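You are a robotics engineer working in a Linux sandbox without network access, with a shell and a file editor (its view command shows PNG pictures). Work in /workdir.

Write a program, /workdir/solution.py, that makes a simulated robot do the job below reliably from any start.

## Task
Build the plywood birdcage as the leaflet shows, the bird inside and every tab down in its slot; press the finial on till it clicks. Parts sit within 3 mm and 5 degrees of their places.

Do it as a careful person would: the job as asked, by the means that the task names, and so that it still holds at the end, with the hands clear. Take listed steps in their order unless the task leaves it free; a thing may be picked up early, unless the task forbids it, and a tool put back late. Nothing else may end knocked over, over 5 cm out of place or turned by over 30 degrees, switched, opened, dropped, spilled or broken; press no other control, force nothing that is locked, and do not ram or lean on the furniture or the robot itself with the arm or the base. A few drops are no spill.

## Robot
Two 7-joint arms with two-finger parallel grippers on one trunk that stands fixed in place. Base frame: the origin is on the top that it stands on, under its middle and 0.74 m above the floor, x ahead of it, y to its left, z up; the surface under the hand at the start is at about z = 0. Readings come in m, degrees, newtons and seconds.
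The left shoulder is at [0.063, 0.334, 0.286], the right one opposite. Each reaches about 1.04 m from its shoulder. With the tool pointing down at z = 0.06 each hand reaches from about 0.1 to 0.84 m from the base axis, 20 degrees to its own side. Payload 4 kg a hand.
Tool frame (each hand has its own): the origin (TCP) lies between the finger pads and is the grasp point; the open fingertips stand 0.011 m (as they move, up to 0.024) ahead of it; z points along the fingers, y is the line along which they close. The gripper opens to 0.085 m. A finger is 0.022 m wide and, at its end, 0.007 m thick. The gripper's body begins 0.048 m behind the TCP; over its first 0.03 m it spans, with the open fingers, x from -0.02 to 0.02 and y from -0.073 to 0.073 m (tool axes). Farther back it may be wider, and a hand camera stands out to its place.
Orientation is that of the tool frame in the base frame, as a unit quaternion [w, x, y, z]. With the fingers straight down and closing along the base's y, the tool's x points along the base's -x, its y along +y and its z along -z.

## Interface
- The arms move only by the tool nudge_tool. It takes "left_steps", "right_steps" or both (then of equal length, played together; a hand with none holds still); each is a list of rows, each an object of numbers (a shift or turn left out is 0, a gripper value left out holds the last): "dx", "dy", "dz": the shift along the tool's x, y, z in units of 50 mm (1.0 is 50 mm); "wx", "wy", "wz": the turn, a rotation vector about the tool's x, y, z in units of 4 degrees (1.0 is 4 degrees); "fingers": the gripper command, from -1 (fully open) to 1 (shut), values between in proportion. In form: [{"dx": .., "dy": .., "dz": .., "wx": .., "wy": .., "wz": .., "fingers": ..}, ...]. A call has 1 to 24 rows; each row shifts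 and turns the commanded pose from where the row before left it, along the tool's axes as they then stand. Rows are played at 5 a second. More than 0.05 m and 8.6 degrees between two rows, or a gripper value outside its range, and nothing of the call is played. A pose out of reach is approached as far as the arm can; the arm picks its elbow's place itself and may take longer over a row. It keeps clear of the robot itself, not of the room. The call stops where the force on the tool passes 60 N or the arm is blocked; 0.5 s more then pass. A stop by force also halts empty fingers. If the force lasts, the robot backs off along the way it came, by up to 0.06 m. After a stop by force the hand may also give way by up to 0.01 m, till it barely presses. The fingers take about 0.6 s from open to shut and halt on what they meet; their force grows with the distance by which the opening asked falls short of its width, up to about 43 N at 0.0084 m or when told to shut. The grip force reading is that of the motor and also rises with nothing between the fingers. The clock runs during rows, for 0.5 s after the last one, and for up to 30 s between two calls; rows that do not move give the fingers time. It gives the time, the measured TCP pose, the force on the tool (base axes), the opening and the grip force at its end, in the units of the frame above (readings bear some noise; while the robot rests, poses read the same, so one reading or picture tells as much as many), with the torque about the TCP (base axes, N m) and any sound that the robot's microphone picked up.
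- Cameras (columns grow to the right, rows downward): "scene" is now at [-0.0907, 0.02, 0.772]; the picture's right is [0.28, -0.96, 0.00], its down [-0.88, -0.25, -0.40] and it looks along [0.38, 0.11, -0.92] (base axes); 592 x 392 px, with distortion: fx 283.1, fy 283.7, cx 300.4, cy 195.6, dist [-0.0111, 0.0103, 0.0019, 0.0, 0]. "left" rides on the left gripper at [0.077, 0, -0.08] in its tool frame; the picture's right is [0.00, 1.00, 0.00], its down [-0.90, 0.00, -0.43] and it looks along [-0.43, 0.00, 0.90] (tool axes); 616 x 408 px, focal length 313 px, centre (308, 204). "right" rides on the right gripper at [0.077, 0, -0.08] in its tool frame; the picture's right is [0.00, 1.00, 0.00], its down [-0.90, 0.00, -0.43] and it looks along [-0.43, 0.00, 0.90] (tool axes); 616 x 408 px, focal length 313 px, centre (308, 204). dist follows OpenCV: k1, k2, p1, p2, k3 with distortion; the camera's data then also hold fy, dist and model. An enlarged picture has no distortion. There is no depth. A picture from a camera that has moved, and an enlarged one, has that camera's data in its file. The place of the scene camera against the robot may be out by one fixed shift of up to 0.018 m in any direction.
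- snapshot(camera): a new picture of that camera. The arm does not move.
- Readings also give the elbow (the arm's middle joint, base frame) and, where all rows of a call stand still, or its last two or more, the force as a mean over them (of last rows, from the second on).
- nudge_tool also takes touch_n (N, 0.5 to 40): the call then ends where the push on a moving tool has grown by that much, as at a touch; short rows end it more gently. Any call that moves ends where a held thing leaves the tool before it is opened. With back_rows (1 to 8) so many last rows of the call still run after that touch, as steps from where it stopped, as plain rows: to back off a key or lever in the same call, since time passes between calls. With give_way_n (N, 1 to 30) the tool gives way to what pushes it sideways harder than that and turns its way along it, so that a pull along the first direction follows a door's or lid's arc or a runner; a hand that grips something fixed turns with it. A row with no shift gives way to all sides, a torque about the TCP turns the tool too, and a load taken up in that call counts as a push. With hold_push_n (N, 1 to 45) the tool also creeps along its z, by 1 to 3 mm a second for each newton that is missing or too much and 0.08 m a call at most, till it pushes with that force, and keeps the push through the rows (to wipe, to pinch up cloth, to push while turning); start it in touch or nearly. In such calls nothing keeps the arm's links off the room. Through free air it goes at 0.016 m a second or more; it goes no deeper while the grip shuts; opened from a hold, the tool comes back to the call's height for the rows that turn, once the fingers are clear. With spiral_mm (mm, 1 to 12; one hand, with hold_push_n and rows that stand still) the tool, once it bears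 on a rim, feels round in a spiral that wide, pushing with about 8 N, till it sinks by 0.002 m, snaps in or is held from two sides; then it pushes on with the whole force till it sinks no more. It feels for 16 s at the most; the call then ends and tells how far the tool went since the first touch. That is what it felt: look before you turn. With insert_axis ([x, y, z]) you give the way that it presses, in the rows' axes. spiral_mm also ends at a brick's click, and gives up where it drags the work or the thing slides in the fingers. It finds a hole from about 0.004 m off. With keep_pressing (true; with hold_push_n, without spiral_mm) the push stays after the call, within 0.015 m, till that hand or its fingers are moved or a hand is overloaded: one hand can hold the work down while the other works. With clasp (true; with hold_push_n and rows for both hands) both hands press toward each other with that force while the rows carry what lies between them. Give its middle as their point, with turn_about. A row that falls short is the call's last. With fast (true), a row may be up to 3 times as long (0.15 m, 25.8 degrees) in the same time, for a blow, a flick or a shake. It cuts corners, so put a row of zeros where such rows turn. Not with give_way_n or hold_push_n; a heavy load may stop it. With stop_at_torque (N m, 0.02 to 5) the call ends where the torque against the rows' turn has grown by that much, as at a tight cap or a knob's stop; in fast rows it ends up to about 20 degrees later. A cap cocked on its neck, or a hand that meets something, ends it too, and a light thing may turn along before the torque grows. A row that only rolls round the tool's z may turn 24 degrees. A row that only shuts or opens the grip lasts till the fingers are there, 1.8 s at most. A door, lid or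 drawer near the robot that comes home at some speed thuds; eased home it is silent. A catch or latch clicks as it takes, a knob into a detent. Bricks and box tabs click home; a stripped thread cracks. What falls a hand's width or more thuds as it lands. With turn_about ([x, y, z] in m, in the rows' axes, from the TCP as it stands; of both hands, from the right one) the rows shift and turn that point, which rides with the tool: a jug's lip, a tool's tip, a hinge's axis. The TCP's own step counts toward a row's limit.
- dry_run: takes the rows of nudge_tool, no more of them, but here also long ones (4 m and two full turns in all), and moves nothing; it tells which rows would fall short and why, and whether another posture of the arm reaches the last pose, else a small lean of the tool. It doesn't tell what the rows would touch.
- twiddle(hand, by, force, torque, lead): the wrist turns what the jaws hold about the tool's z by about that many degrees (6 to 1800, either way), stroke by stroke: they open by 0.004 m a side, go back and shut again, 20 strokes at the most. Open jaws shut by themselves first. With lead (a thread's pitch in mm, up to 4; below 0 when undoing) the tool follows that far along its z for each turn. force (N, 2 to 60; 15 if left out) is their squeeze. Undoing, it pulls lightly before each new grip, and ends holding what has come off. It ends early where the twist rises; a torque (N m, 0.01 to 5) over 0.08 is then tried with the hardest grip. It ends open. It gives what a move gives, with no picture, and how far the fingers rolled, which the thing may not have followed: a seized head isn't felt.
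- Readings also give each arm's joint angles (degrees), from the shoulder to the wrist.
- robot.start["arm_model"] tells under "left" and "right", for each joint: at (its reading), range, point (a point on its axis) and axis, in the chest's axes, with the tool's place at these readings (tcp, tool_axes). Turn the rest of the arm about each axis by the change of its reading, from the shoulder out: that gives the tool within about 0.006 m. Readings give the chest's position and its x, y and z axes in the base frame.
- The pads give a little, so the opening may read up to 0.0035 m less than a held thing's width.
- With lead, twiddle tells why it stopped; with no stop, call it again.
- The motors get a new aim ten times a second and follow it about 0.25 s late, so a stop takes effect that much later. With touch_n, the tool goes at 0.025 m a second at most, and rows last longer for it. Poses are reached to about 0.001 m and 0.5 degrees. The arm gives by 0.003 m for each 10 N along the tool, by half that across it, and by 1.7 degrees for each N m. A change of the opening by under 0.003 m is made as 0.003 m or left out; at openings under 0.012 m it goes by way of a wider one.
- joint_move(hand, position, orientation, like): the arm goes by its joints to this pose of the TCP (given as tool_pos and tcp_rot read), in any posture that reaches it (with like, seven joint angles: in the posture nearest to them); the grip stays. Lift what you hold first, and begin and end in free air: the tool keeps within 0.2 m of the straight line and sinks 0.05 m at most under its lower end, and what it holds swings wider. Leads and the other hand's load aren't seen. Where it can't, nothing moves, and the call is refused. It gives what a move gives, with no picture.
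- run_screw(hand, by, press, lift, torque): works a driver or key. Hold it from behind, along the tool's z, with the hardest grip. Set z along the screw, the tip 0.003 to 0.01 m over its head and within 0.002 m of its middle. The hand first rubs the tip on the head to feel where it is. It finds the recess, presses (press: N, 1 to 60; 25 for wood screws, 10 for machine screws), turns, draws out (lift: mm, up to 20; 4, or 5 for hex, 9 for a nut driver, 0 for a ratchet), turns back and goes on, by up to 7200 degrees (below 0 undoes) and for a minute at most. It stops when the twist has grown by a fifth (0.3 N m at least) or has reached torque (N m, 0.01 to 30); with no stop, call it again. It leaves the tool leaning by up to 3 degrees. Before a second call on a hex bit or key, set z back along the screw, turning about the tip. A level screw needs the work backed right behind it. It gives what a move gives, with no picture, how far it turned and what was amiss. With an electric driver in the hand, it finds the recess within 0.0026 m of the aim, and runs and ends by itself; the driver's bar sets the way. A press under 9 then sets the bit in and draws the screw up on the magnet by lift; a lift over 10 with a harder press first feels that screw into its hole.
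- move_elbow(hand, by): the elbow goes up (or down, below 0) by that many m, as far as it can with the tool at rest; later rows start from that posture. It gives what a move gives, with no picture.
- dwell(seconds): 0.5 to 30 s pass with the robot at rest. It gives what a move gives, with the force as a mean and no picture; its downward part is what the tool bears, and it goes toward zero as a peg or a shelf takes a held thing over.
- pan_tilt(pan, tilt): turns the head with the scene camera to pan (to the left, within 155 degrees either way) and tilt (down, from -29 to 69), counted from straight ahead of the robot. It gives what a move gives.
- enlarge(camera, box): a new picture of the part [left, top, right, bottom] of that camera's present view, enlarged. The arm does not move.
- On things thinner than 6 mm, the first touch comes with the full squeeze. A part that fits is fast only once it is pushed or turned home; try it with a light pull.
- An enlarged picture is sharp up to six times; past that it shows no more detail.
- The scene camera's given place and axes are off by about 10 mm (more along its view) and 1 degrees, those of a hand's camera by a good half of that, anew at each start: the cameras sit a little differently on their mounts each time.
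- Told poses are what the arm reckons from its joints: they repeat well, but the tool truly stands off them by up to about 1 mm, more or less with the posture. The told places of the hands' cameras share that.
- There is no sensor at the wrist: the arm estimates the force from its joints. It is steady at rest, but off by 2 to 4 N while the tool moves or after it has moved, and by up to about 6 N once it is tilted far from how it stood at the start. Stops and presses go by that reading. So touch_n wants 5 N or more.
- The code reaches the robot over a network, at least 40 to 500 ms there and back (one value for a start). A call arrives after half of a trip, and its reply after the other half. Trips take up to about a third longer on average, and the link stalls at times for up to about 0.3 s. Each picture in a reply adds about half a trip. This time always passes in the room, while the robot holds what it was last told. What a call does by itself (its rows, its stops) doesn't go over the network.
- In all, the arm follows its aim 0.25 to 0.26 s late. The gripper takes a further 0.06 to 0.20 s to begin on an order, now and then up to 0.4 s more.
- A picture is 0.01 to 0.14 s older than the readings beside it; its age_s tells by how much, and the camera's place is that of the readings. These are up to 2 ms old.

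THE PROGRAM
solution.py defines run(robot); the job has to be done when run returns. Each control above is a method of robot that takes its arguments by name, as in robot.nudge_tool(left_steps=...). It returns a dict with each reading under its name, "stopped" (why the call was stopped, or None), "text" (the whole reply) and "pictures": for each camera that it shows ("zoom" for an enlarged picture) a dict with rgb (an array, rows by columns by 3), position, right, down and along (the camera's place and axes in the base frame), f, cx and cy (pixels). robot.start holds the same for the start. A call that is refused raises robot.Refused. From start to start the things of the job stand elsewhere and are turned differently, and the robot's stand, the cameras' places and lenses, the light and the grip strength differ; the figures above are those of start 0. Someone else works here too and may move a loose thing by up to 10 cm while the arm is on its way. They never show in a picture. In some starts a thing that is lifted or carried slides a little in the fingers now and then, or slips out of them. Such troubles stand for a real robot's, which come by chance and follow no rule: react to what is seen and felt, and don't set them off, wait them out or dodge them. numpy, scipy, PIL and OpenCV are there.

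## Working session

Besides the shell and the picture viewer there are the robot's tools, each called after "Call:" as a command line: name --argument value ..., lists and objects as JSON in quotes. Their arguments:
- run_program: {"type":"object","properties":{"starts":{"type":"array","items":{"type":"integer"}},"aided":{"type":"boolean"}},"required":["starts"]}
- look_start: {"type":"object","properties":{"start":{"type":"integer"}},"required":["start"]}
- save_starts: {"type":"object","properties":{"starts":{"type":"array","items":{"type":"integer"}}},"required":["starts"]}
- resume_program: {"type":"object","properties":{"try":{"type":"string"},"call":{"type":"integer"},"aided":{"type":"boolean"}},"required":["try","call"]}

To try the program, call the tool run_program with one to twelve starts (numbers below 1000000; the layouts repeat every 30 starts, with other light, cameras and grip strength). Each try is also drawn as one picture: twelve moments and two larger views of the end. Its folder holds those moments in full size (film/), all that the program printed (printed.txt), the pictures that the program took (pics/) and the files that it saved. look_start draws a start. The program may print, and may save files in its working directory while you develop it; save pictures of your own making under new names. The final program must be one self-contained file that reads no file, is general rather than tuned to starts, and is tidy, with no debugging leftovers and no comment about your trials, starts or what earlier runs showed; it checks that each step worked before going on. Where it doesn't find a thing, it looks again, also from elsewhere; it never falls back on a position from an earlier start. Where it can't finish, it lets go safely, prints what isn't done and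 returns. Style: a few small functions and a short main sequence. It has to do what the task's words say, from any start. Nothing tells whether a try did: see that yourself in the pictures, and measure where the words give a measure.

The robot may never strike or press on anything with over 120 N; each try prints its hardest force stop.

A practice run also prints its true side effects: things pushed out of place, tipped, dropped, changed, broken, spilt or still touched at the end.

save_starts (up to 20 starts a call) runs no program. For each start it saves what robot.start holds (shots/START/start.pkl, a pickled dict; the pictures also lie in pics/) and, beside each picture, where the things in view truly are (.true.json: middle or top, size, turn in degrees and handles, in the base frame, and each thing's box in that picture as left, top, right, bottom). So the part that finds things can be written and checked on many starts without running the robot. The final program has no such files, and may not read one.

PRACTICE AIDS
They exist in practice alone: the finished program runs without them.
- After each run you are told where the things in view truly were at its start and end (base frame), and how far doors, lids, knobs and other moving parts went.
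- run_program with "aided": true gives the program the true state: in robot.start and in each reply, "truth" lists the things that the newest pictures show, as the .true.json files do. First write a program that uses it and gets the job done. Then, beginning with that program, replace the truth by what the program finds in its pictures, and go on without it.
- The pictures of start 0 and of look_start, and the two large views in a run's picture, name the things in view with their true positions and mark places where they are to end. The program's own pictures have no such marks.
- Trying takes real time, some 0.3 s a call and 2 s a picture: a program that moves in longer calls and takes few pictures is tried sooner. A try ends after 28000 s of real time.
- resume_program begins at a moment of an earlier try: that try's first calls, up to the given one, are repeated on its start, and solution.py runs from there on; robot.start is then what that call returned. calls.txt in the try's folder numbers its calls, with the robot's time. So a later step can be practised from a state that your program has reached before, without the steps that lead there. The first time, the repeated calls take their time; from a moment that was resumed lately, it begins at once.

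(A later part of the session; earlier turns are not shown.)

```bash
cd /workdir; wc dev/s1.py dev/s2.py dev/s3.py; cat dev/s1.py
```

```text
  440  2933 21517 dev/s1.py
  195  1211 10218 dev/s2.py
  859  5743 43573 dev/s3.py
 1494  9887 75308 total
"""Builds the plywood birdcage: bird, door, three sides, roof frame, two arches and the finial.

Every part has a small 3-D model.  The cameras find a part by matching the model's edges to a
picture; a hand looks again just before each grip and each insertion, and after letting go.
Poses are 4x4 matrices in the base frame; lengths are in metres unless marked as millimetres.
"""
from dataclasses import dataclass, field, replace
from functools import cached_property, lru_cache
from itertools import product

import cv2
import numpy as np
from scipy.interpolate import RegularGridInterpolator
from scipy.ndimage import distance_transform_edt, gaussian_filter1d
from scipy.optimize import least_squares
from scipy.spatial import cKDTree
from scipy.spatial.transform import Rotation

MM, DEG = 1e-3, np.pi / 180
inv, norm = np.linalg.inv, np.linalg.norm


class Trouble(Exception):
    """A step did not work."""


# ---------------------------------------------------------------- poses

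def motion(v):
    """The pose for a shift v[:3] and a rotation vector v[3:]; v may be a stack of such."""
    v = np.asarray(v, float)
    T = np.zeros(v.shape[:-1] + (4, 4))
    T[..., :3, :3] = Rotation.from_rotvec(v[..., 3:]).as_matrix()
    T[..., :3, 3], T[..., 3, 3] = v[..., :3], 1
    return T


def amount(T):
    """The shift and rotation vector of a pose."""
    return np.r_[T[:3, 3], Rotation.from_matrix(T[:3, :3]).as_rotvec()]


def shift(x=0.0, y=0.0, z=0.0):
    return motion([x, y, z, 0, 0, 0])


def turn(x=0.0, y=0.0, z=0.0):
    """A rotation, in degrees."""
    return motion([0, 0, 0, x * DEG, y * DEG, z * DEG])


def spread(x=0.0, y=0.0, z=0.0, rx=0.0, ry=0.0, rz=0.0):
    """Six amounts of motion, given in millimetres and degrees."""
    return np.array([x * MM, y * MM, z * MM, rx * DEG, ry * DEG, rz * DEG])


def apply(T, points):
    return points @ T[:3, :3].T + T[:3, 3]


def unit(v):
    return v / (norm(v, axis=-1, keepdims=True) + 1e-12)


def heading(v):
    return np.arctan2(v[1], v[0]) / DEG


def level(T):
    """The pose on the table under T, with the same heading."""
    return shift(*T[:2, 3]) @ turn(z=heading(T[:, 0]))


DOWN = turn(y=180)      # fingers straight down, closing along y
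UPRIGHT = turn(x=90)    # stands a drawing in the xy plane up in the xz plane


# ---------------------------------------------------------------- models of the parts (millimetres)

TABLE, GROUND, DARK, PALE, PLY = (205, 203, 198), (140, 128, 118), (130, 90, 70), (175, 130, 82), (185, 150, 95)
BURNT, HOLE, TEAL, YELLOW, BLACK = (100, 68, 44), (35, 27, 22), (38, 120, 115), (205, 155, 25), (45, 45, 45)


def box(w, h, x=0.0, y=0.0):
    return np.array([(-w, -h), (w, -h), (w, h), (-w, h)]) / 2 + (x, y)


def arc(a, b, start, end, n, x=0.0, y=0.0):
    t = np.linspace(start, end, n) * DEG
    return np.c_[x + a * np.cos(t), y + b * np.sin(t)]


def disc(r, x=0.0, y=0.0):
    return arc(r, r, 0, 330, 12, x, y)


def mirrored(*pieces):
    """A whole outline from its right half, which is drawn from the bottom up."""
    half = np.vstack(pieces)
    return np.vstack([half, half[::-1] * (-1, 1)])


def fourfold(*loops):
    return [loop @ turn(z=a)[:2, :2].T for a in (0, 90, 180, 270) for loop in loops]


def plate(outline, holes, low, high, colour, rim, inside=None, frame=np.eye(4)):
    """The faces of a cut sheet, each as (loops, colour). Outlines run anticlockwise."""
    def lift(loop, z):
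        return apply(frame, np.c_[loop, np.full(len(loop), z)] * MM)
    loops = [np.asarray(outline, float)] + [hole[::-1] for hole in holes]
    faces = [([lift(loop, high) for loop in loops], colour), ([lift(loop[::-1], low) for loop in loops], colour)]
    for k, loop in enumerate(loops):
        a, b = lift(loop, low), lift(loop, high)
        faces += [([np.array([a[i - 1], a[i], b[i], b[i - 1]])], inside if k and inside else rim)
                  for i in range(len(loop))]
    return faces


def lathe(profile, colour):
    """The faces of a turned part, from (radius, height) pairs that run from the bottom up."""
    rings = [np.c_[arc(r, r, 0, 345, 24), np.full(24, z)] * MM for r, z in profile]
    faces = [([rings[0][::-1]], colour), ([rings[-1]], colour)]
    return faces + [([np.array([a[i - 1], a[i], b[i], b[i - 1]])], colour)
                    for a, b in zip(rings, rings[1:]) for i in range(24)]


class Shape:
    """Faces to draw, and points along their edges to look for in a picture."""

    def __init__(self, faces, spacing=2 * MM):
        self.loops = [loops for loops, _ in faces]
        self.colour = np.array([colour for _, colour in faces], float)
        self.corner = np.array([loops[0][0] for loops in self.loops])
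        self.normal = unit(np.array([np.cross(loops[0], np.roll(loops[0], -1, 0)).sum(0) * 1e6
                                     for loops in self.loops]))
        edges = {}
        for face, loops in enumerate(self.loops):
            for loop in loops:
                for a, b in zip(loop, np.roll(loop, -1, 0)):
                    edges.setdefault(frozenset(map(tuple, np.round([a, b], 6))), [a, b]).append(face)
        rows = []
        for a, b, *sides in edges.values():
            n = int(norm(b - a) / spacing) + 1
            rows += [[*(a + (b - a) * (i + 0.5) / n), *unit(b - a), sides[0], sides[-1]] for i in range(n)]
        rows = np.array(rows)
        self.point, self.along, self.sides = rows[:, :3], rows[:, 3:6], rows[:, 6:].astype(int)
        self.low, self.high = self.point.min(0), self.point.max(0)
        self.tree = cKDTree(self.point)


def base_shape(w, d, h, holes, colour, rim, inside):
    return Shape(plate(box(w, d), holes, 0, h, colour, rim, inside) + plate(box(w - 6, d - 6), [], 1, 4, inside, inside))


def wall_shape(colour, lower_windows):
    outline = mirrored([(20.5, -13), (22, -11.5), (22, 0), (39, 0), (39, 90), (27, 90), (27, 95.8),
                        (25.8, 97), (14.2, 97), (13, 95.8), (13, 90)])
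    holes = [np.vstack([[(x - 5, 62), (x + 5, 62)], arc(5, 5, 0, 180, 5, x, 79)]) for x in range(-28, 29, 14)]
    holes += [box(10, 48, x, 32) for x in lower_windows]
    return Shape(plate(outline, holes, -2, 2, colour, BURNT, frame=UPRIGHT))


def arch_shape(colour, under, crown):
    foot = [(35.5, 0), (35.5, -3.8), (36.7, -5), (46.3, -5), (47.5, -3.8), (47.5, 0)]
    outline = mirrored(under, arc(33, 28, 80, 0, 11), foot, arc(50, 48, 0, 82, 14), crown)
    holes = [disc(2.25, side * x, z) for side in (-1, 1) for x, z in ((19.4, 33.8), (31.7, 24.7), (39.4, 11.9))]
    return Shape(plate(outline, holes, -2, 2, colour, BURNT, frame=UPRIGHT))


@lru_cache
def gripper_shape(gap):
    """A generous outline of the two fingers; it hides whatever lies behind them."""
    g, tip = gap / 2 / MM, fingertip(gap) / MM
    pad = [(g, tip - 38), (g + 7.5, tip - 38), (g + 7.5, tip), (g, tip)]
    link = [(g + 1, -50), (72, -50), (g + 32, tip - 52), (g + 15, tip - 30), (g + 13, tip - 5), (g + 1, tip - 5)]
    frames = [turn(z=a) @ UPRIGHT for a in (90, -90)]
    return Shape([face for frame in frames for outline, half in ((pad, 11.5), (link, 10))
                  for face in plate(outline, [], -half, half, BLACK, BLACK, frame=frame)], spacing=1)


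def fingertip(gap):
    """How far the fingertips stand ahead of the TCP at this opening."""
    return -0.0329 + np.sqrt(0.0571 ** 2 - (gap / 2 - 0.0051) ** 2)


BIRD_OUTLINE = [(-1, 34.5), (5, 35), (10, 37.3), (13, 40.5), (14, 44), (14, 47.7), (17, 51.4), (22.7, 53.3), (17, 55.3),
                (14.5, 58.7), (10.5, 60), (6.5, 58.8), (4, 56), (3.2, 53.3), (-3, 53.3), (-9.5, 51.5), (-25, 56),
                (-22, 48), (-14.5, 41.5), (-11, 37.8), (-6, 35.2)]
FINIAL_PROFILE = [(7, 0), (9, 1.5), (9, 10.8), (3.5, 15.4), (6.5, 19.3), (6.4, 22.2), (1.9, 27.8)]
BASES = ("board", "stand", "plinth")
SHAPES = {
    "plinth": base_shape(116, 116, 18, fourfold(box(45, 4.6, 0, 42)) + [disc(3.5)], DARK, BURNT, HOLE),
    "stand": base_shape(100, 230, 18, [box(46.5, 4.8, 0, y) for y in (-90, -30, 30, 90)], PALE, PALE, BURNT),
    "board": base_shape(130, 285, 14, [box(13.6, 5, x, y) for x in (-41.5, 41.5) for y in (62.5, 122.5)]
                        + [disc(3.5, -25, 7.5)], PALE, PALE, BURNT),
    "door": wall_shape(TEAL, (-28, 28)),
    "side": wall_shape(PLY, range(-28, 29, 14)),
    "roof frame": Shape(plate(box(108, 108), [box(52, 52)] + fourfold(box(15.2, 5, -20, 42), box(15.2, 5, 20, 42),
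                                                                      box(4.6, 13, 0, 41.5)), 0, 6, DARK, BURNT, HOLE)),
    "slotted arch": arch_shape(TEAL, [(1, 28)], [(3.5, 47.9), (2.3, 46), (2.3, 38)]),
    "spiked arch": arch_shape(PLY, [(2.3, 38), (2.3, 30), (3.6, 27.8)], [(2, 48), (2, 56), (1, 57)]),
    "bird": Shape(plate(BIRD_OUTLINE, [], -3, 3, YELLOW, BURNT, frame=UPRIGHT)
                  + lathe([(3, -9), (3, -0.1), (6, 0), (6, 20), (2.9, 26), (2.9, 34)], PLY)),
    "finial": Shape(lathe(FINIAL_PROFILE, YELLOW), 1 * MM),
}


class Thing:
    """A part as the program believes it to be: a shape, and its place on whatever carries it."""

    def __init__(self, name, base=None, local=np.eye(4), shape=None):
        self.name, self.base, self.local, self.shape = name, base, local, shape or SHAPES[name]

    @property
    def pose(self):
        return self.base.pose @ self.local if self.base else self.local

    @pose.setter
    def pose(self, T):
        self.local = inv(self.base.pose) @ T if self.base else T

    def put(self, base, pose):
        self.base = base
        self.pose = pose

    @property
    def root(self):
        return self.base.root if self.base else self

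    @property
    def middle(self):
        return apply(self.pose, (self.shape.low + self.shape.high) / 2)

    def extent(self, margin):
        """The corners of a box around it."""
        return apply(self.pose, np.array(list(product(*zip(self.shape.low - margin, self.shape.high + margin)))))

    def at(self, base, local):
        """A stand-in for this thing at another place."""
        return Thing(self.name, base, local)

    def coincides(self, other):
        return norm((self.pose - other.pose)[:3, 3]) < 6 * MM and self.pose[:3, 0] @ other.pose[:3, 0] > 0.99

    def rides_on(self, other):
        return self is other or (self.base is not None and self.base.rides_on(other))


# ---------------------------------------------------------------- seeing

class Picture:
    """One picture without distortion, and the pose of the camera that took it."""

    def __init__(self, data):
        self.rgb = data["rgb"].astype(np.float32)
        self.grey = np.median(self.rgb, (0, 1))
        self.f, self.centre = data["f"], np.array([data["cx"], data["cy"]])
        self.pose = camera_pose(data)

    def pixels(self, seen):
        """Pixels of points that are given in the camera's frame."""
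        return self.centre + self.f * seen[..., :2] / np.maximum(seen[..., 2:], 1e-3)

    def on_plane(self, pixels, z):
        """Where the rays through these pixels meet the level z."""
        rays = np.c_[(pixels - self.centre) / self.f, np.ones(len(pixels))] @ self.pose[:3, :3].T
        return self.pose[:3, 3] + rays * ((z - self.pose[2, 3]) / rays[:, 2:])

    def tint(self, first, second):
        """By how much one colour channel outweighs another, taking the table as grey."""
        rgb = cv2.GaussianBlur(self.rgb, (0, 0), 0.7) / self.grey + 0.03
        return (rgb[..., first] - rgb[..., second]) / (rgb[..., first] + rgb[..., second])

    @cached_property
    def yellow(self):
        """How much of each pixel something yellow covers, in light or shade: 0 to 1."""
        r, g, b = cv2.split(cv2.GaussianBlur(self.rgb, (0, 0), 0.7) / self.grey)
        chroma, around = g - b - np.abs(r - g), np.ones((5, 5))
        near = cv2.dilate((self.tint(1, 2) - np.abs(self.tint(0, 1)) > 0.16).astype(np.uint8), around)
        return near * np.clip(1.6 * chroma / np.maximum(cv2.dilate(chroma, around), 0.05) - 0.3, 0, 1).astype(np.float32)

    def showing(self, thing):
        """The image in which to look for a thing. The finial is round and shaded all over: only its outline tells."""
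        return self.yellow[..., None] * np.float32(YELLOW) if thing.name == "finial" else self.rgb


def camera_pose(data):
    T = shift(*data["position"])
    T[:3, :3] = Rotation.from_matrix(np.c_[data["right"], data["down"], data["along"]]).as_matrix()
    return T


def sample(image, pixels, how=cv2.INTER_LINEAR):
    """Values of an image at an (m, n, 2) array of pixels."""
    return cv2.remap(image, pixels.astype(np.float32), None, how, borderMode=cv2.BORDER_REPLICATE)


def render(pic, things):
    """Flat colour, inverse depth and face number of each pixel, as the picture should show them.
    Where no base is drawn, a part may lie on anything: its ground is a mean of table, wood and shadow."""
    h, w = pic.rgb.shape[:2]
    near, number = np.zeros((h, w), np.float32), np.zeros((h, w), np.float32)
    colours, firsts = [TABLE if any(thing.name in BASES for thing in things) else GROUND], []
    u, v = (np.arange(w) - pic.centre[0]) / pic.f, (np.arange(h) - pic.centre[1]) / pic.f
    for thing in things:
        shape, T = thing.shape, inv(pic.pose) @ thing.pose
        normal = shape.normal @ T[:3, :3].T
        offset = (normal * apply(T, shape.corner)).sum(1)
        firsts.append(len(colours))
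        colours += list(shape.colour * (0.62 + 0.38 * np.clip(shape.normal @ thing.pose[2, :3], -0.3, 1))[:, None])
        for face in np.flatnonzero(offset < -1e-5):
            loops = [pic.pixels(apply(T, loop)).clip(-3e4, 3e4) for loop in shape.loops[face]]
            x0, y0 = np.maximum(loops[0].min(0), 0).astype(int)
            x1, y1 = np.minimum(loops[0].max(0) + 2, (w, h)).astype(int)
            if x1 > x0 and y1 > y0:
                mask = np.zeros((y1 - y0, x1 - x0), np.uint8)
                cv2.fillPoly(mask, [np.round((loop - (x0, y0)) * 16).astype(np.int32) for loop in loops], 1, shift=4)
                a, b, c = normal[face] / offset[face]
                depths = apply(T, shape.loops[face][0])[:, 2]
                here = np.minimum(a * u[x0:x1] + b * v[y0:y1, None] + c, 1 / max(depths.min(), 1e-3))
                front = (mask > 0) & (here > near[y0:y1, x0:x1])
                near[y0:y1, x0:x1][front] = here[front]
                number[y0:y1, x0:x1][front] = firsts[-1] + face
    return np.array(colours, np.float32)[number.astype(int)], near, number, firsts


def visible_edges(pic, things, wanted, gap=2.0):
    """Edge points of the wanted things that should show: base frame points, directions along the
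    edge, and the step in colour between `gap` pixels on one side and on the other."""
    colour, near, number, firsts = render(pic, things)
    if wanted[0].name == "finial":
        colour = (np.searchsorted(firsts, number, "right") == things.index(wanted[0]) + 1)[..., None] * np.float32(YELLOW)
    colour = cv2.GaussianBlur(colour, (0, 0), gap / 3)
    found = [np.zeros((0, 9))]
    for thing in wanted:
        shape, T = thing.shape, inv(pic.pose) @ thing.pose
        seen, normals = apply(T, shape.point), shape.normal[shape.sides] @ T[:3, :3].T
        facing = ((normals * seen[:, None]).sum(2) < 0).sum(1)
        crease = (normals[:, 0] * normals[:, 1]).sum(1) < 0.7
        at, across = edge_pixels(pic, seen, shape.along @ T[:3, :3].T)
        keep = ((facing == 1) | (facing == 2) & crease) & (seen[:, 2] > 0.02)
        if not keep.any():
            continue
        keep &= (at > 5).all(1) & (at < np.array(pic.rgb.shape[1::-1]) - 6).all(1)
        sides = np.array([-1, 1])[:, None, None] * across
        own = sample(number, at + 1.5 * sides, cv2.INTER_NEAREST)[..., None] == shape.sides + firsts[things.index(thing)]
        free = sample(near, at + 1.5 * sides, cv2.INTER_NEAREST) * (seen[:, 2] - 3 * MM) < 1
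        step = np.diff(sample(colour, at + gap * sides), axis=0)[0]
        keep &= (own.any(2) | free).all(0) & (norm(step, axis=1) > 25)
        found.append(np.c_[apply(thing.pose, shape.point), shape.along @ thing.pose[:3, :3].T, step][keep])
    return np.split(np.vstack(found), 3, axis=1)


def edge_pixels(pic, seen, along):
    """Pixels of edge points given in the camera's frame, and the direction across the edge there."""
    at = pic.pixels(seen)
    tangent = unit(pic.pixels(seen + 1e-4 * along) - at)
    return at, np.c_[-tangent[:, 1], tangent[:, 0]]


def leverage(pic, T, points, across):
    """Pixels that edge points move across their edge for each of the six motions of their frame T (seen from the camera)."""
    seen = apply(T, points)
    pull = np.c_[across, -(across * seen[:, :2]).sum(1) / seen[:, 2]] * pic.f / seen[:, 2:] @ T[:3, :3]
    return np.c_[pull, np.cross(points, pull)]


def scan(pic, things, thing, span, tolerance, frame=None, wanted=None):
    """Tries a grid of motions of the thing, up to `span` in `frame`, and moves it to the one that
    suits the picture best. Returns how well that suits, at most 1."""
    frame = thing.pose if frame is None else frame
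    T, gap = inv(pic.pose) @ frame, max(1.5, tolerance * pic.f / (inv(pic.pose) @ thing.pose)[2, 3])
    points, along, step = visible_edges(pic, things, wanted or [t for t in things if t.rides_on(thing)], gap)
    seen = apply(inv(pic.pose), points)
    across = edge_pixels(pic, seen, along @ pic.pose[:3, :3])[1]
    sweep = np.abs(leverage(pic, T, apply(inv(T), seen), across)) @ span
    telling = np.flatnonzero(sweep > 0.25 * sweep.max(initial=4 * gap))
    if len(telling) < 5:
        return 0.0
    chosen = np.random.default_rng(0).permutation(telling)[:250]
    seen, step, across = seen[chosen], step[chosen], np.c_[across[chosen], 0 * chosen] * gap * seen[chosen, 2:] / pic.f
    probes = apply(inv(T), np.vstack([seen - across, seen + across]))
    pitch = np.repeat([tolerance, tolerance / np.percentile(norm(probes, axis=1), 80)], 3)
    axes = [np.linspace(-s, s, 2 * int(np.ceil(s / p)) + 1) for s, p in zip(span, pitch)]
    grid = np.stack(np.meshgrid(*axes), -1).reshape(-1, 6)
    image, size = cv2.GaussianBlur(pic.showing(thing), (0, 0), gap / 3), norm(step, axis=1)
    probes, scores = np.c_[probes, np.ones(len(probes))].T.astype(np.float32), []
    for part in np.array_split(grid, len(grid) // 2000 + 1):
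        moved = ((T @ motion(part))[:, :3].astype(np.float32) @ probes).transpose(0, 2, 1)
        a, b = np.split(sample(image, pic.pixels(moved)), 2, axis=1)
        match = np.einsum("hnc,nc->hn", b - a, (step / size[:, None] ** 2).astype(np.float32))
        scores.append(np.clip(match / 0.6, -0.5, 1) @ np.minimum(size, 80) / np.minimum(size, 80).sum())
    scores = np.concatenate(scores)
    best = (scores - 0.08 * norm(grid / np.maximum(span, 1e-9), axis=1)).argmax()
    thing.pose = frame @ motion(grid[best]) @ inv(frame) @ thing.pose
    return scores[best]


def find_edges(image, at, across, step, reach):
    """Offsets, along `across`, of the image's edges that match the expected colour steps; NaN for none."""
    s = np.arange(-reach - 3, reach + 3.1, 0.5)
    line = at[:, None] + across[:, None] * s[:, None]
    beside = np.c_[across[:, 1], -across[:, 0]][:, None]
    profile = np.einsum("nsc,nc->ns", sum(sample(image, line + k * beside) for k in (-1.5, 0, 1.5)) / 3, unit(step))
    slope = 2 * gaussian_filter1d(profile, 2.0, axis=1, order=1, mode="nearest")
    peak = (slope[:, 1:-1] >= slope[:, :-2]) & (slope[:, 1:-1] > slope[:, 2:]) & (np.abs(s[1:-1]) <= reach)
    merit = peak * np.minimum(slope[:, 1:-1], 0.3 * norm(step, axis=1)[:, None]) * (1 - 0.4 * (s[1:-1] / reach) ** 2)
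    i, rows = merit.argmax(1) + 1, np.arange(len(at))
    a, b, c = slope[rows, i - 1], slope[rows, i], slope[rows, i + 1]
    offset = s[i] + 0.25 * (a - c) / np.minimum(a - 2 * b + c, -1e-6)
    return np.where(merit.max(1) > np.maximum(1.5, 0.035 * norm(step, axis=1)), offset, np.nan)


def fit(pic, things, thing, slack, reach=2 * MM, frame=None, wanted=None):
    """Moves the thing so that its edges lie on the picture's. `slack` is how far it may be expected
    to move in `frame`, `reach` how far off an edge may be. Returns the share of edges that were found."""
    frame = thing.pose if frame is None else frame
    wanted = wanted or [t for t in things if t.rides_on(thing)]
    held, x = inv(frame) @ thing.pose, np.zeros(6)
    widest = max(3.0, reach * pic.f / (inv(pic.pose) @ thing.pose)[2, 3])
    for k, radius in enumerate(np.geomspace(widest, 2.5, 6)):
        if k % 2 == 0:
            points, along, step = visible_edges(pic, things, wanted)
            if len(points) < 12:
                return 0.0
            back = inv(frame @ motion(x))
            points, along = apply(back, points), along @ back[:3, :3].T
        T = inv(pic.pose) @ frame @ motion(x)
        at, across = edge_pixels(pic, apply(T, points), along @ T[:3, :3].T)
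        offset = find_edges(pic.showing(thing), at, across, step, radius)
        good = np.isfinite(offset)
        J, offset, dx = leverage(pic, T, points, across)[good], offset[good], np.zeros(6)
        prior = 1 / np.maximum(slack, 1e-7) ** 2
        for scale in np.geomspace(radius, max(0.5, radius / 6), 5):
            weight = 1 / (1 + ((offset - J @ dx) / scale) ** 2)
            dx = np.linalg.solve(J.T * weight @ J + np.diag(prior), J.T * weight @ offset - prior * x)
        x = amount(motion(x) @ motion(dx))
        thing.pose = frame @ motion(x) @ held
    return (np.abs(offset - J @ dx) < 1.2).sum() / len(points)
```

```bash
cd /workdir; cat dev/s2.py
```

```text
# ---------------------------------------------------------------- moving

PARKED = np.array([-50, 12, 0, 88, 0, 80, 0]) * DEG     # joint angles: elbow up, hand out to the side
TRAVEL_HEIGHT = 0.26
BACK = shift(z=-0.045)      # takes the open fingers clear of a part


def raised(T, height=TRAVEL_HEIGHT):
    """The pose above T at this height. At the travel height a hand and its load clear everything on the table."""
    return shift(z=max(0, height + 0.05 * (1 + T[2, 2]) - T[2, 3])) @ T


class Arm:
    """The kinematics of one arm with its elbow up and its wrist bent down."""

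    def __init__(self, start, side):
        model, chest = start["arm_model"][side], shift(*start["chest position"])
        chest[:3, :3] = np.transpose(start["chest axes"])
        self.zero, self.limits = np.radians(model["at"]), np.radians(model["range"])
        self.point, self.axis = apply(chest, np.array(model["point"])), unit(model["axis"] @ chest[:3, :3].T)
        self.tool = chest @ shift(*model["tcp"]) @ motion([0, 0, 0, *Rotation.from_matrix(model["tool_axes"]).inv().as_rotvec()])

    def forward(self, angles):
        """Tool poses and Jacobians for a stack of joint angles."""
        T, lines = np.tile(np.eye(4), (len(angles), 1, 1)), []
        for point, axis, angle in zip(self.point, self.axis, (angles - self.zero).T):
            lines.append((T[:, :3] @ np.r_[point, 1], T[:, :3, :3] @ axis))
            T = T @ shift(*point) @ motion(np.outer(angle, np.r_[0, 0, 0, axis])) @ shift(*-point)
        T = T @ self.tool
        return T, np.stack([np.c_[np.cross(axis, T[:, :3, 3] - point), 0.3 * axis] for point, axis in lines], 2)

    def solve(self, poses):
        """Joint angles for a stack of tool poses, and how far they stay from the joints' limits (below 0: out of reach)."""
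        poses, angles = np.array(poses), np.tile([0.5, 0.4, 0, 1.6, 0, 1.1, 0], (len(poses), 1))
        for _ in range(45):
            T, J = self.forward(angles)
            J[:, :, 2] = 0
            twist = Rotation.from_matrix(poses[:, :3, :3] @ T[:, :3, :3].transpose(0, 2, 1)).as_rotvec()
            error = np.c_[poses[:, :3, 3] - T[:, :3, 3], 0.3 * twist][..., None]
            step = (J.transpose(0, 2, 1) @ np.linalg.solve(J @ J.transpose(0, 2, 1) + 1e-4 * np.eye(6), error))[..., 0]
            angles += step / np.maximum(1, np.abs(step).max(1, keepdims=True) / 0.4)
            angles[:, [3, 5]] = np.maximum(angles[:, [3, 5]], 0.1)
        angles = (angles + np.pi) % (2 * np.pi) - np.pi
        margin = np.minimum(angles - self.limits[:, 0], self.limits[:, 1] - angles)
        margin[:, [3, 5]] = np.minimum(margin[:, [3, 5]], (angles[:, [3, 5]] - 15 * DEG) / 2)
        apart = norm((poses @ [0, 0, -0.3, 1])[:, :2] - self.point[1, :2] * (1, -1), axis=1)    # wrist and other shoulder
        return angles, np.where(norm(error, axis=(1, 2)) < 1 * MM, np.minimum(margin.min(1), 8 * (apart - 0.12)), -1)


class Hand:
    """One arm with its gripper and camera."""

    def __init__(self, cell, side):
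        self.cell, self.side, self.arm = cell, side, Arm(cell.reply, side)
        self.tool = Thing(side + " hand", shape=gripper_shape(0.085))
        self.update()
        self.lens = Picture(cell.reply["pictures"][side])
        self.mount = inv(self.pose) @ self.lens.pose

    def update(self):
        def reading(name):
            return self.cell.reply[f"{self.side}_{name}"]
        self.pose = shift(*reading("tool_pos"))
        self.pose[:3, :3] = Rotation.from_quat(np.roll(reading("tcp_rot"), -1)).as_matrix()
        self.gap, self.angles = reading("finger_gap"), np.radians(reading("joint angles"))
        self.tool.pose, self.tool.shape = self.pose, gripper_shape(round(self.gap, 3))

    def play(self, rows, **options):
        """Plays rows of nudge_tool. Returns why they were stopped, or None."""
        stopped = self.cell.call("nudge_tool", **{self.side + "_steps": rows}, **options)["stopped"]
        if stopped and "left the tool" in stopped:
            raise Trouble(f"a part slipped out of the {self.side} hand")
        return stopped

    def move(self, *poses, step=0.044, **options):
        """Goes through the poses along straight lines, as far as the arm follows. Returns why it was stopped, or None."""
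        path = []
        for here, there in zip((self.pose, *poses), poses):
            v = amount(inv(here) @ there)
            n = int(max(norm(v[:3]) / step, norm(v[3:]) / (7.5 * DEG))) + 1
            path += [here @ motion(v * (i + 1) / n) for i in range(n)]
        for piece in np.array_split(path, len(path) // 24 + 1):
            rows = [amount(inv(a) @ b) / spread(50, 50, 50, 4, 4, 4) for a, b in zip((self.pose, *piece), piece)]
            stopped = self.play([dict(zip(("dx", "dy", "dz", "wx", "wy", "wz"), row.tolist())) for row in rows], **options)
            if stopped or (np.abs(amount(inv(self.pose) @ piece[-1])) > spread(3, 3, 3, 0.6, 0.6, 0.6)).any():
                return stopped

    def off(self, pose):
        """How far the hand is from a pose; a turn counts as the way that it moves a point 0.1 m away."""
        return norm(amount(inv(self.pose) @ pose) * np.repeat([1, 0.1], 3))

    def go(self, *poses, within=2 * MM, **options):
        """Moves through free air till the hand is that near to the last pose. On a long way the arm
        lets its elbow sink; it is raised again, and what is left of the way is tried afresh."""
        for _ in range(6):
            stopped = self.move(*poses, **options)
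            if stopped:
                raise Trouble(f"the {self.side} hand was stopped ({stopped})")
            if len(poses) > 2 and abs(np.sin(self.angles[1]) * self.angles[2]) > 15 * DEG:
                self.cell.call("move_elbow", hand=self.side, by=0.3)
            if self.off(poses[-1]) < within:
                return
            poses = poses[np.argmin([self.off(T) for T in poses]) + 2:] or poses[-1:]
        if self.off(poses[-1]) > within + 2 * MM:
            raise Trouble(f"the {self.side} hand fell short")

    def way(self, start, goal):
        """Poses from start to goal that keep off the shoulder and turn the wrist as its joints allow."""
        first, last = self.arm.solve([start, goal])[0]
        first += 2 * np.pi * np.round((self.angles - first) / (2 * np.pi))
        s = np.linspace(0, 1, 3 + int(max(np.abs(last - first).max() / (7 * DEG), norm((goal - start)[:3, 3]) / 0.04)))[1:-1, None]
        path, shoulder = self.arm.forward(first + s * (last - first))[0], self.arm.point[1, :2]
        nearest = min(0.3, norm(start[:2, 3] - shoulder), norm(goal[:2, 3] - shoulder))
        for T, place in zip(path, start[:3, 3] + s * (goal - start)[:3, 3]):
            T[:3, 3] = *(shoulder + unit(place[:2] - shoulder) * max(nearest, norm(place[:2] - shoulder))), place[2]
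        return [start, *path, goal]

    def travel(self, goal, height=TRAVEL_HEIGHT):
        """Rises to that height and crosses the table to a pose."""
        if self.off(goal) > 4 * MM:
            self.go(*self.way(raised(self.pose, height), goal), within=4 * MM)

    def swing(self, angles):
        """Goes by the joints to this posture."""
        T = self.arm.forward(angles[None])[0][0]
        self.cell.call("joint_move", hand=self.side, position=T[:3, 3].tolist(), like=np.degrees(angles).tolist(),
                       orientation=np.roll(Rotation.from_matrix(T[:3, :3]).as_quat(), 1).tolist())

    def park(self):
        goal = self.arm.forward(PARKED[None])[0][0]
        if self.off(goal) > 0.02:
            self.travel(goal)
        if np.abs(self.angles - PARKED).max() > 15 * DEG:
            self.swing(PARKED)

    def fingers(self, gap):
        self.play([{"fingers": float(np.clip(1 - 2 * gap / 0.085, -1, 1))}])

    def look(self, points=None):
        """A picture from the hand's camera, enlarged so that it just holds these points."""
        return self.cell.picture(self.side, self.lens, self.pose @ self.mount, points)


class Cell:
    """The robot, and the things that it believes to be on the table."""

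    def __init__(self, robot):
        self.robot, self.reply = robot, robot.start
        self.hands = [Hand(self, side) for side in ("left", "right")]
        self.things = [hand.tool for hand in self.hands]
        self.lens, self.correction = Picture(self.reply["pictures"]["scene"]), np.eye(4)
        self.working, self.move, self.clutter, self.clicked = self.hands[1], None, None, False

    def call(self, control, **arguments):
        try:
            self.reply = getattr(self.robot, control)(**arguments)
        except self.robot.Refused as refusal:
            raise Trouble(f"{control} was refused ({refusal})")
        self.clicked |= any(sound in str(self.reply.get("heard")) for sound in ("snap", "click"))
        if control != "enlarge":
            for hand in self.hands:
                hand.update()
        return self.reply

    def use(self, hand):
        """Makes room for this hand."""
        self.working = hand
        for other in self.hands:
            if other is not hand:
                other.park()

    def add(self, name, base=None, local=np.eye(4)):
        self.things.append(Thing(name, base, local))
        return self.things[-1]

    def named(self, name):
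        return next(thing for thing in self.things if thing.name == name)

    def picture(self, camera, lens, pose, points):
        size = np.array(lens.rgb.shape[1::-1])
        at = np.array([(0, 0), size]) if points is None else lens.pixels(apply(inv(pose), points)).clip(0, size)
        half = size * np.clip((np.ptp(at, axis=0) / size).max(), 1 / 6, 1) / 2
        middle = np.clip((at.min(0) + at.max(0)) / 2, half, size - half)
        corners = np.r_[middle - half, middle + half].round().astype(int).tolist()
        pic = Picture(self.call("enlarge", camera=camera, box=corners)["pictures"]["zoom"])
        pic.grey, pic.pose = lens.grey, pose
        return pic

    def overview(self, points):
        """A picture from the scene camera, with both arms out of the way."""
        for hand in self.hands:
            hand.park()
        return self.picture("scene", self.lens, self.correction @ self.lens.pose, points)
```

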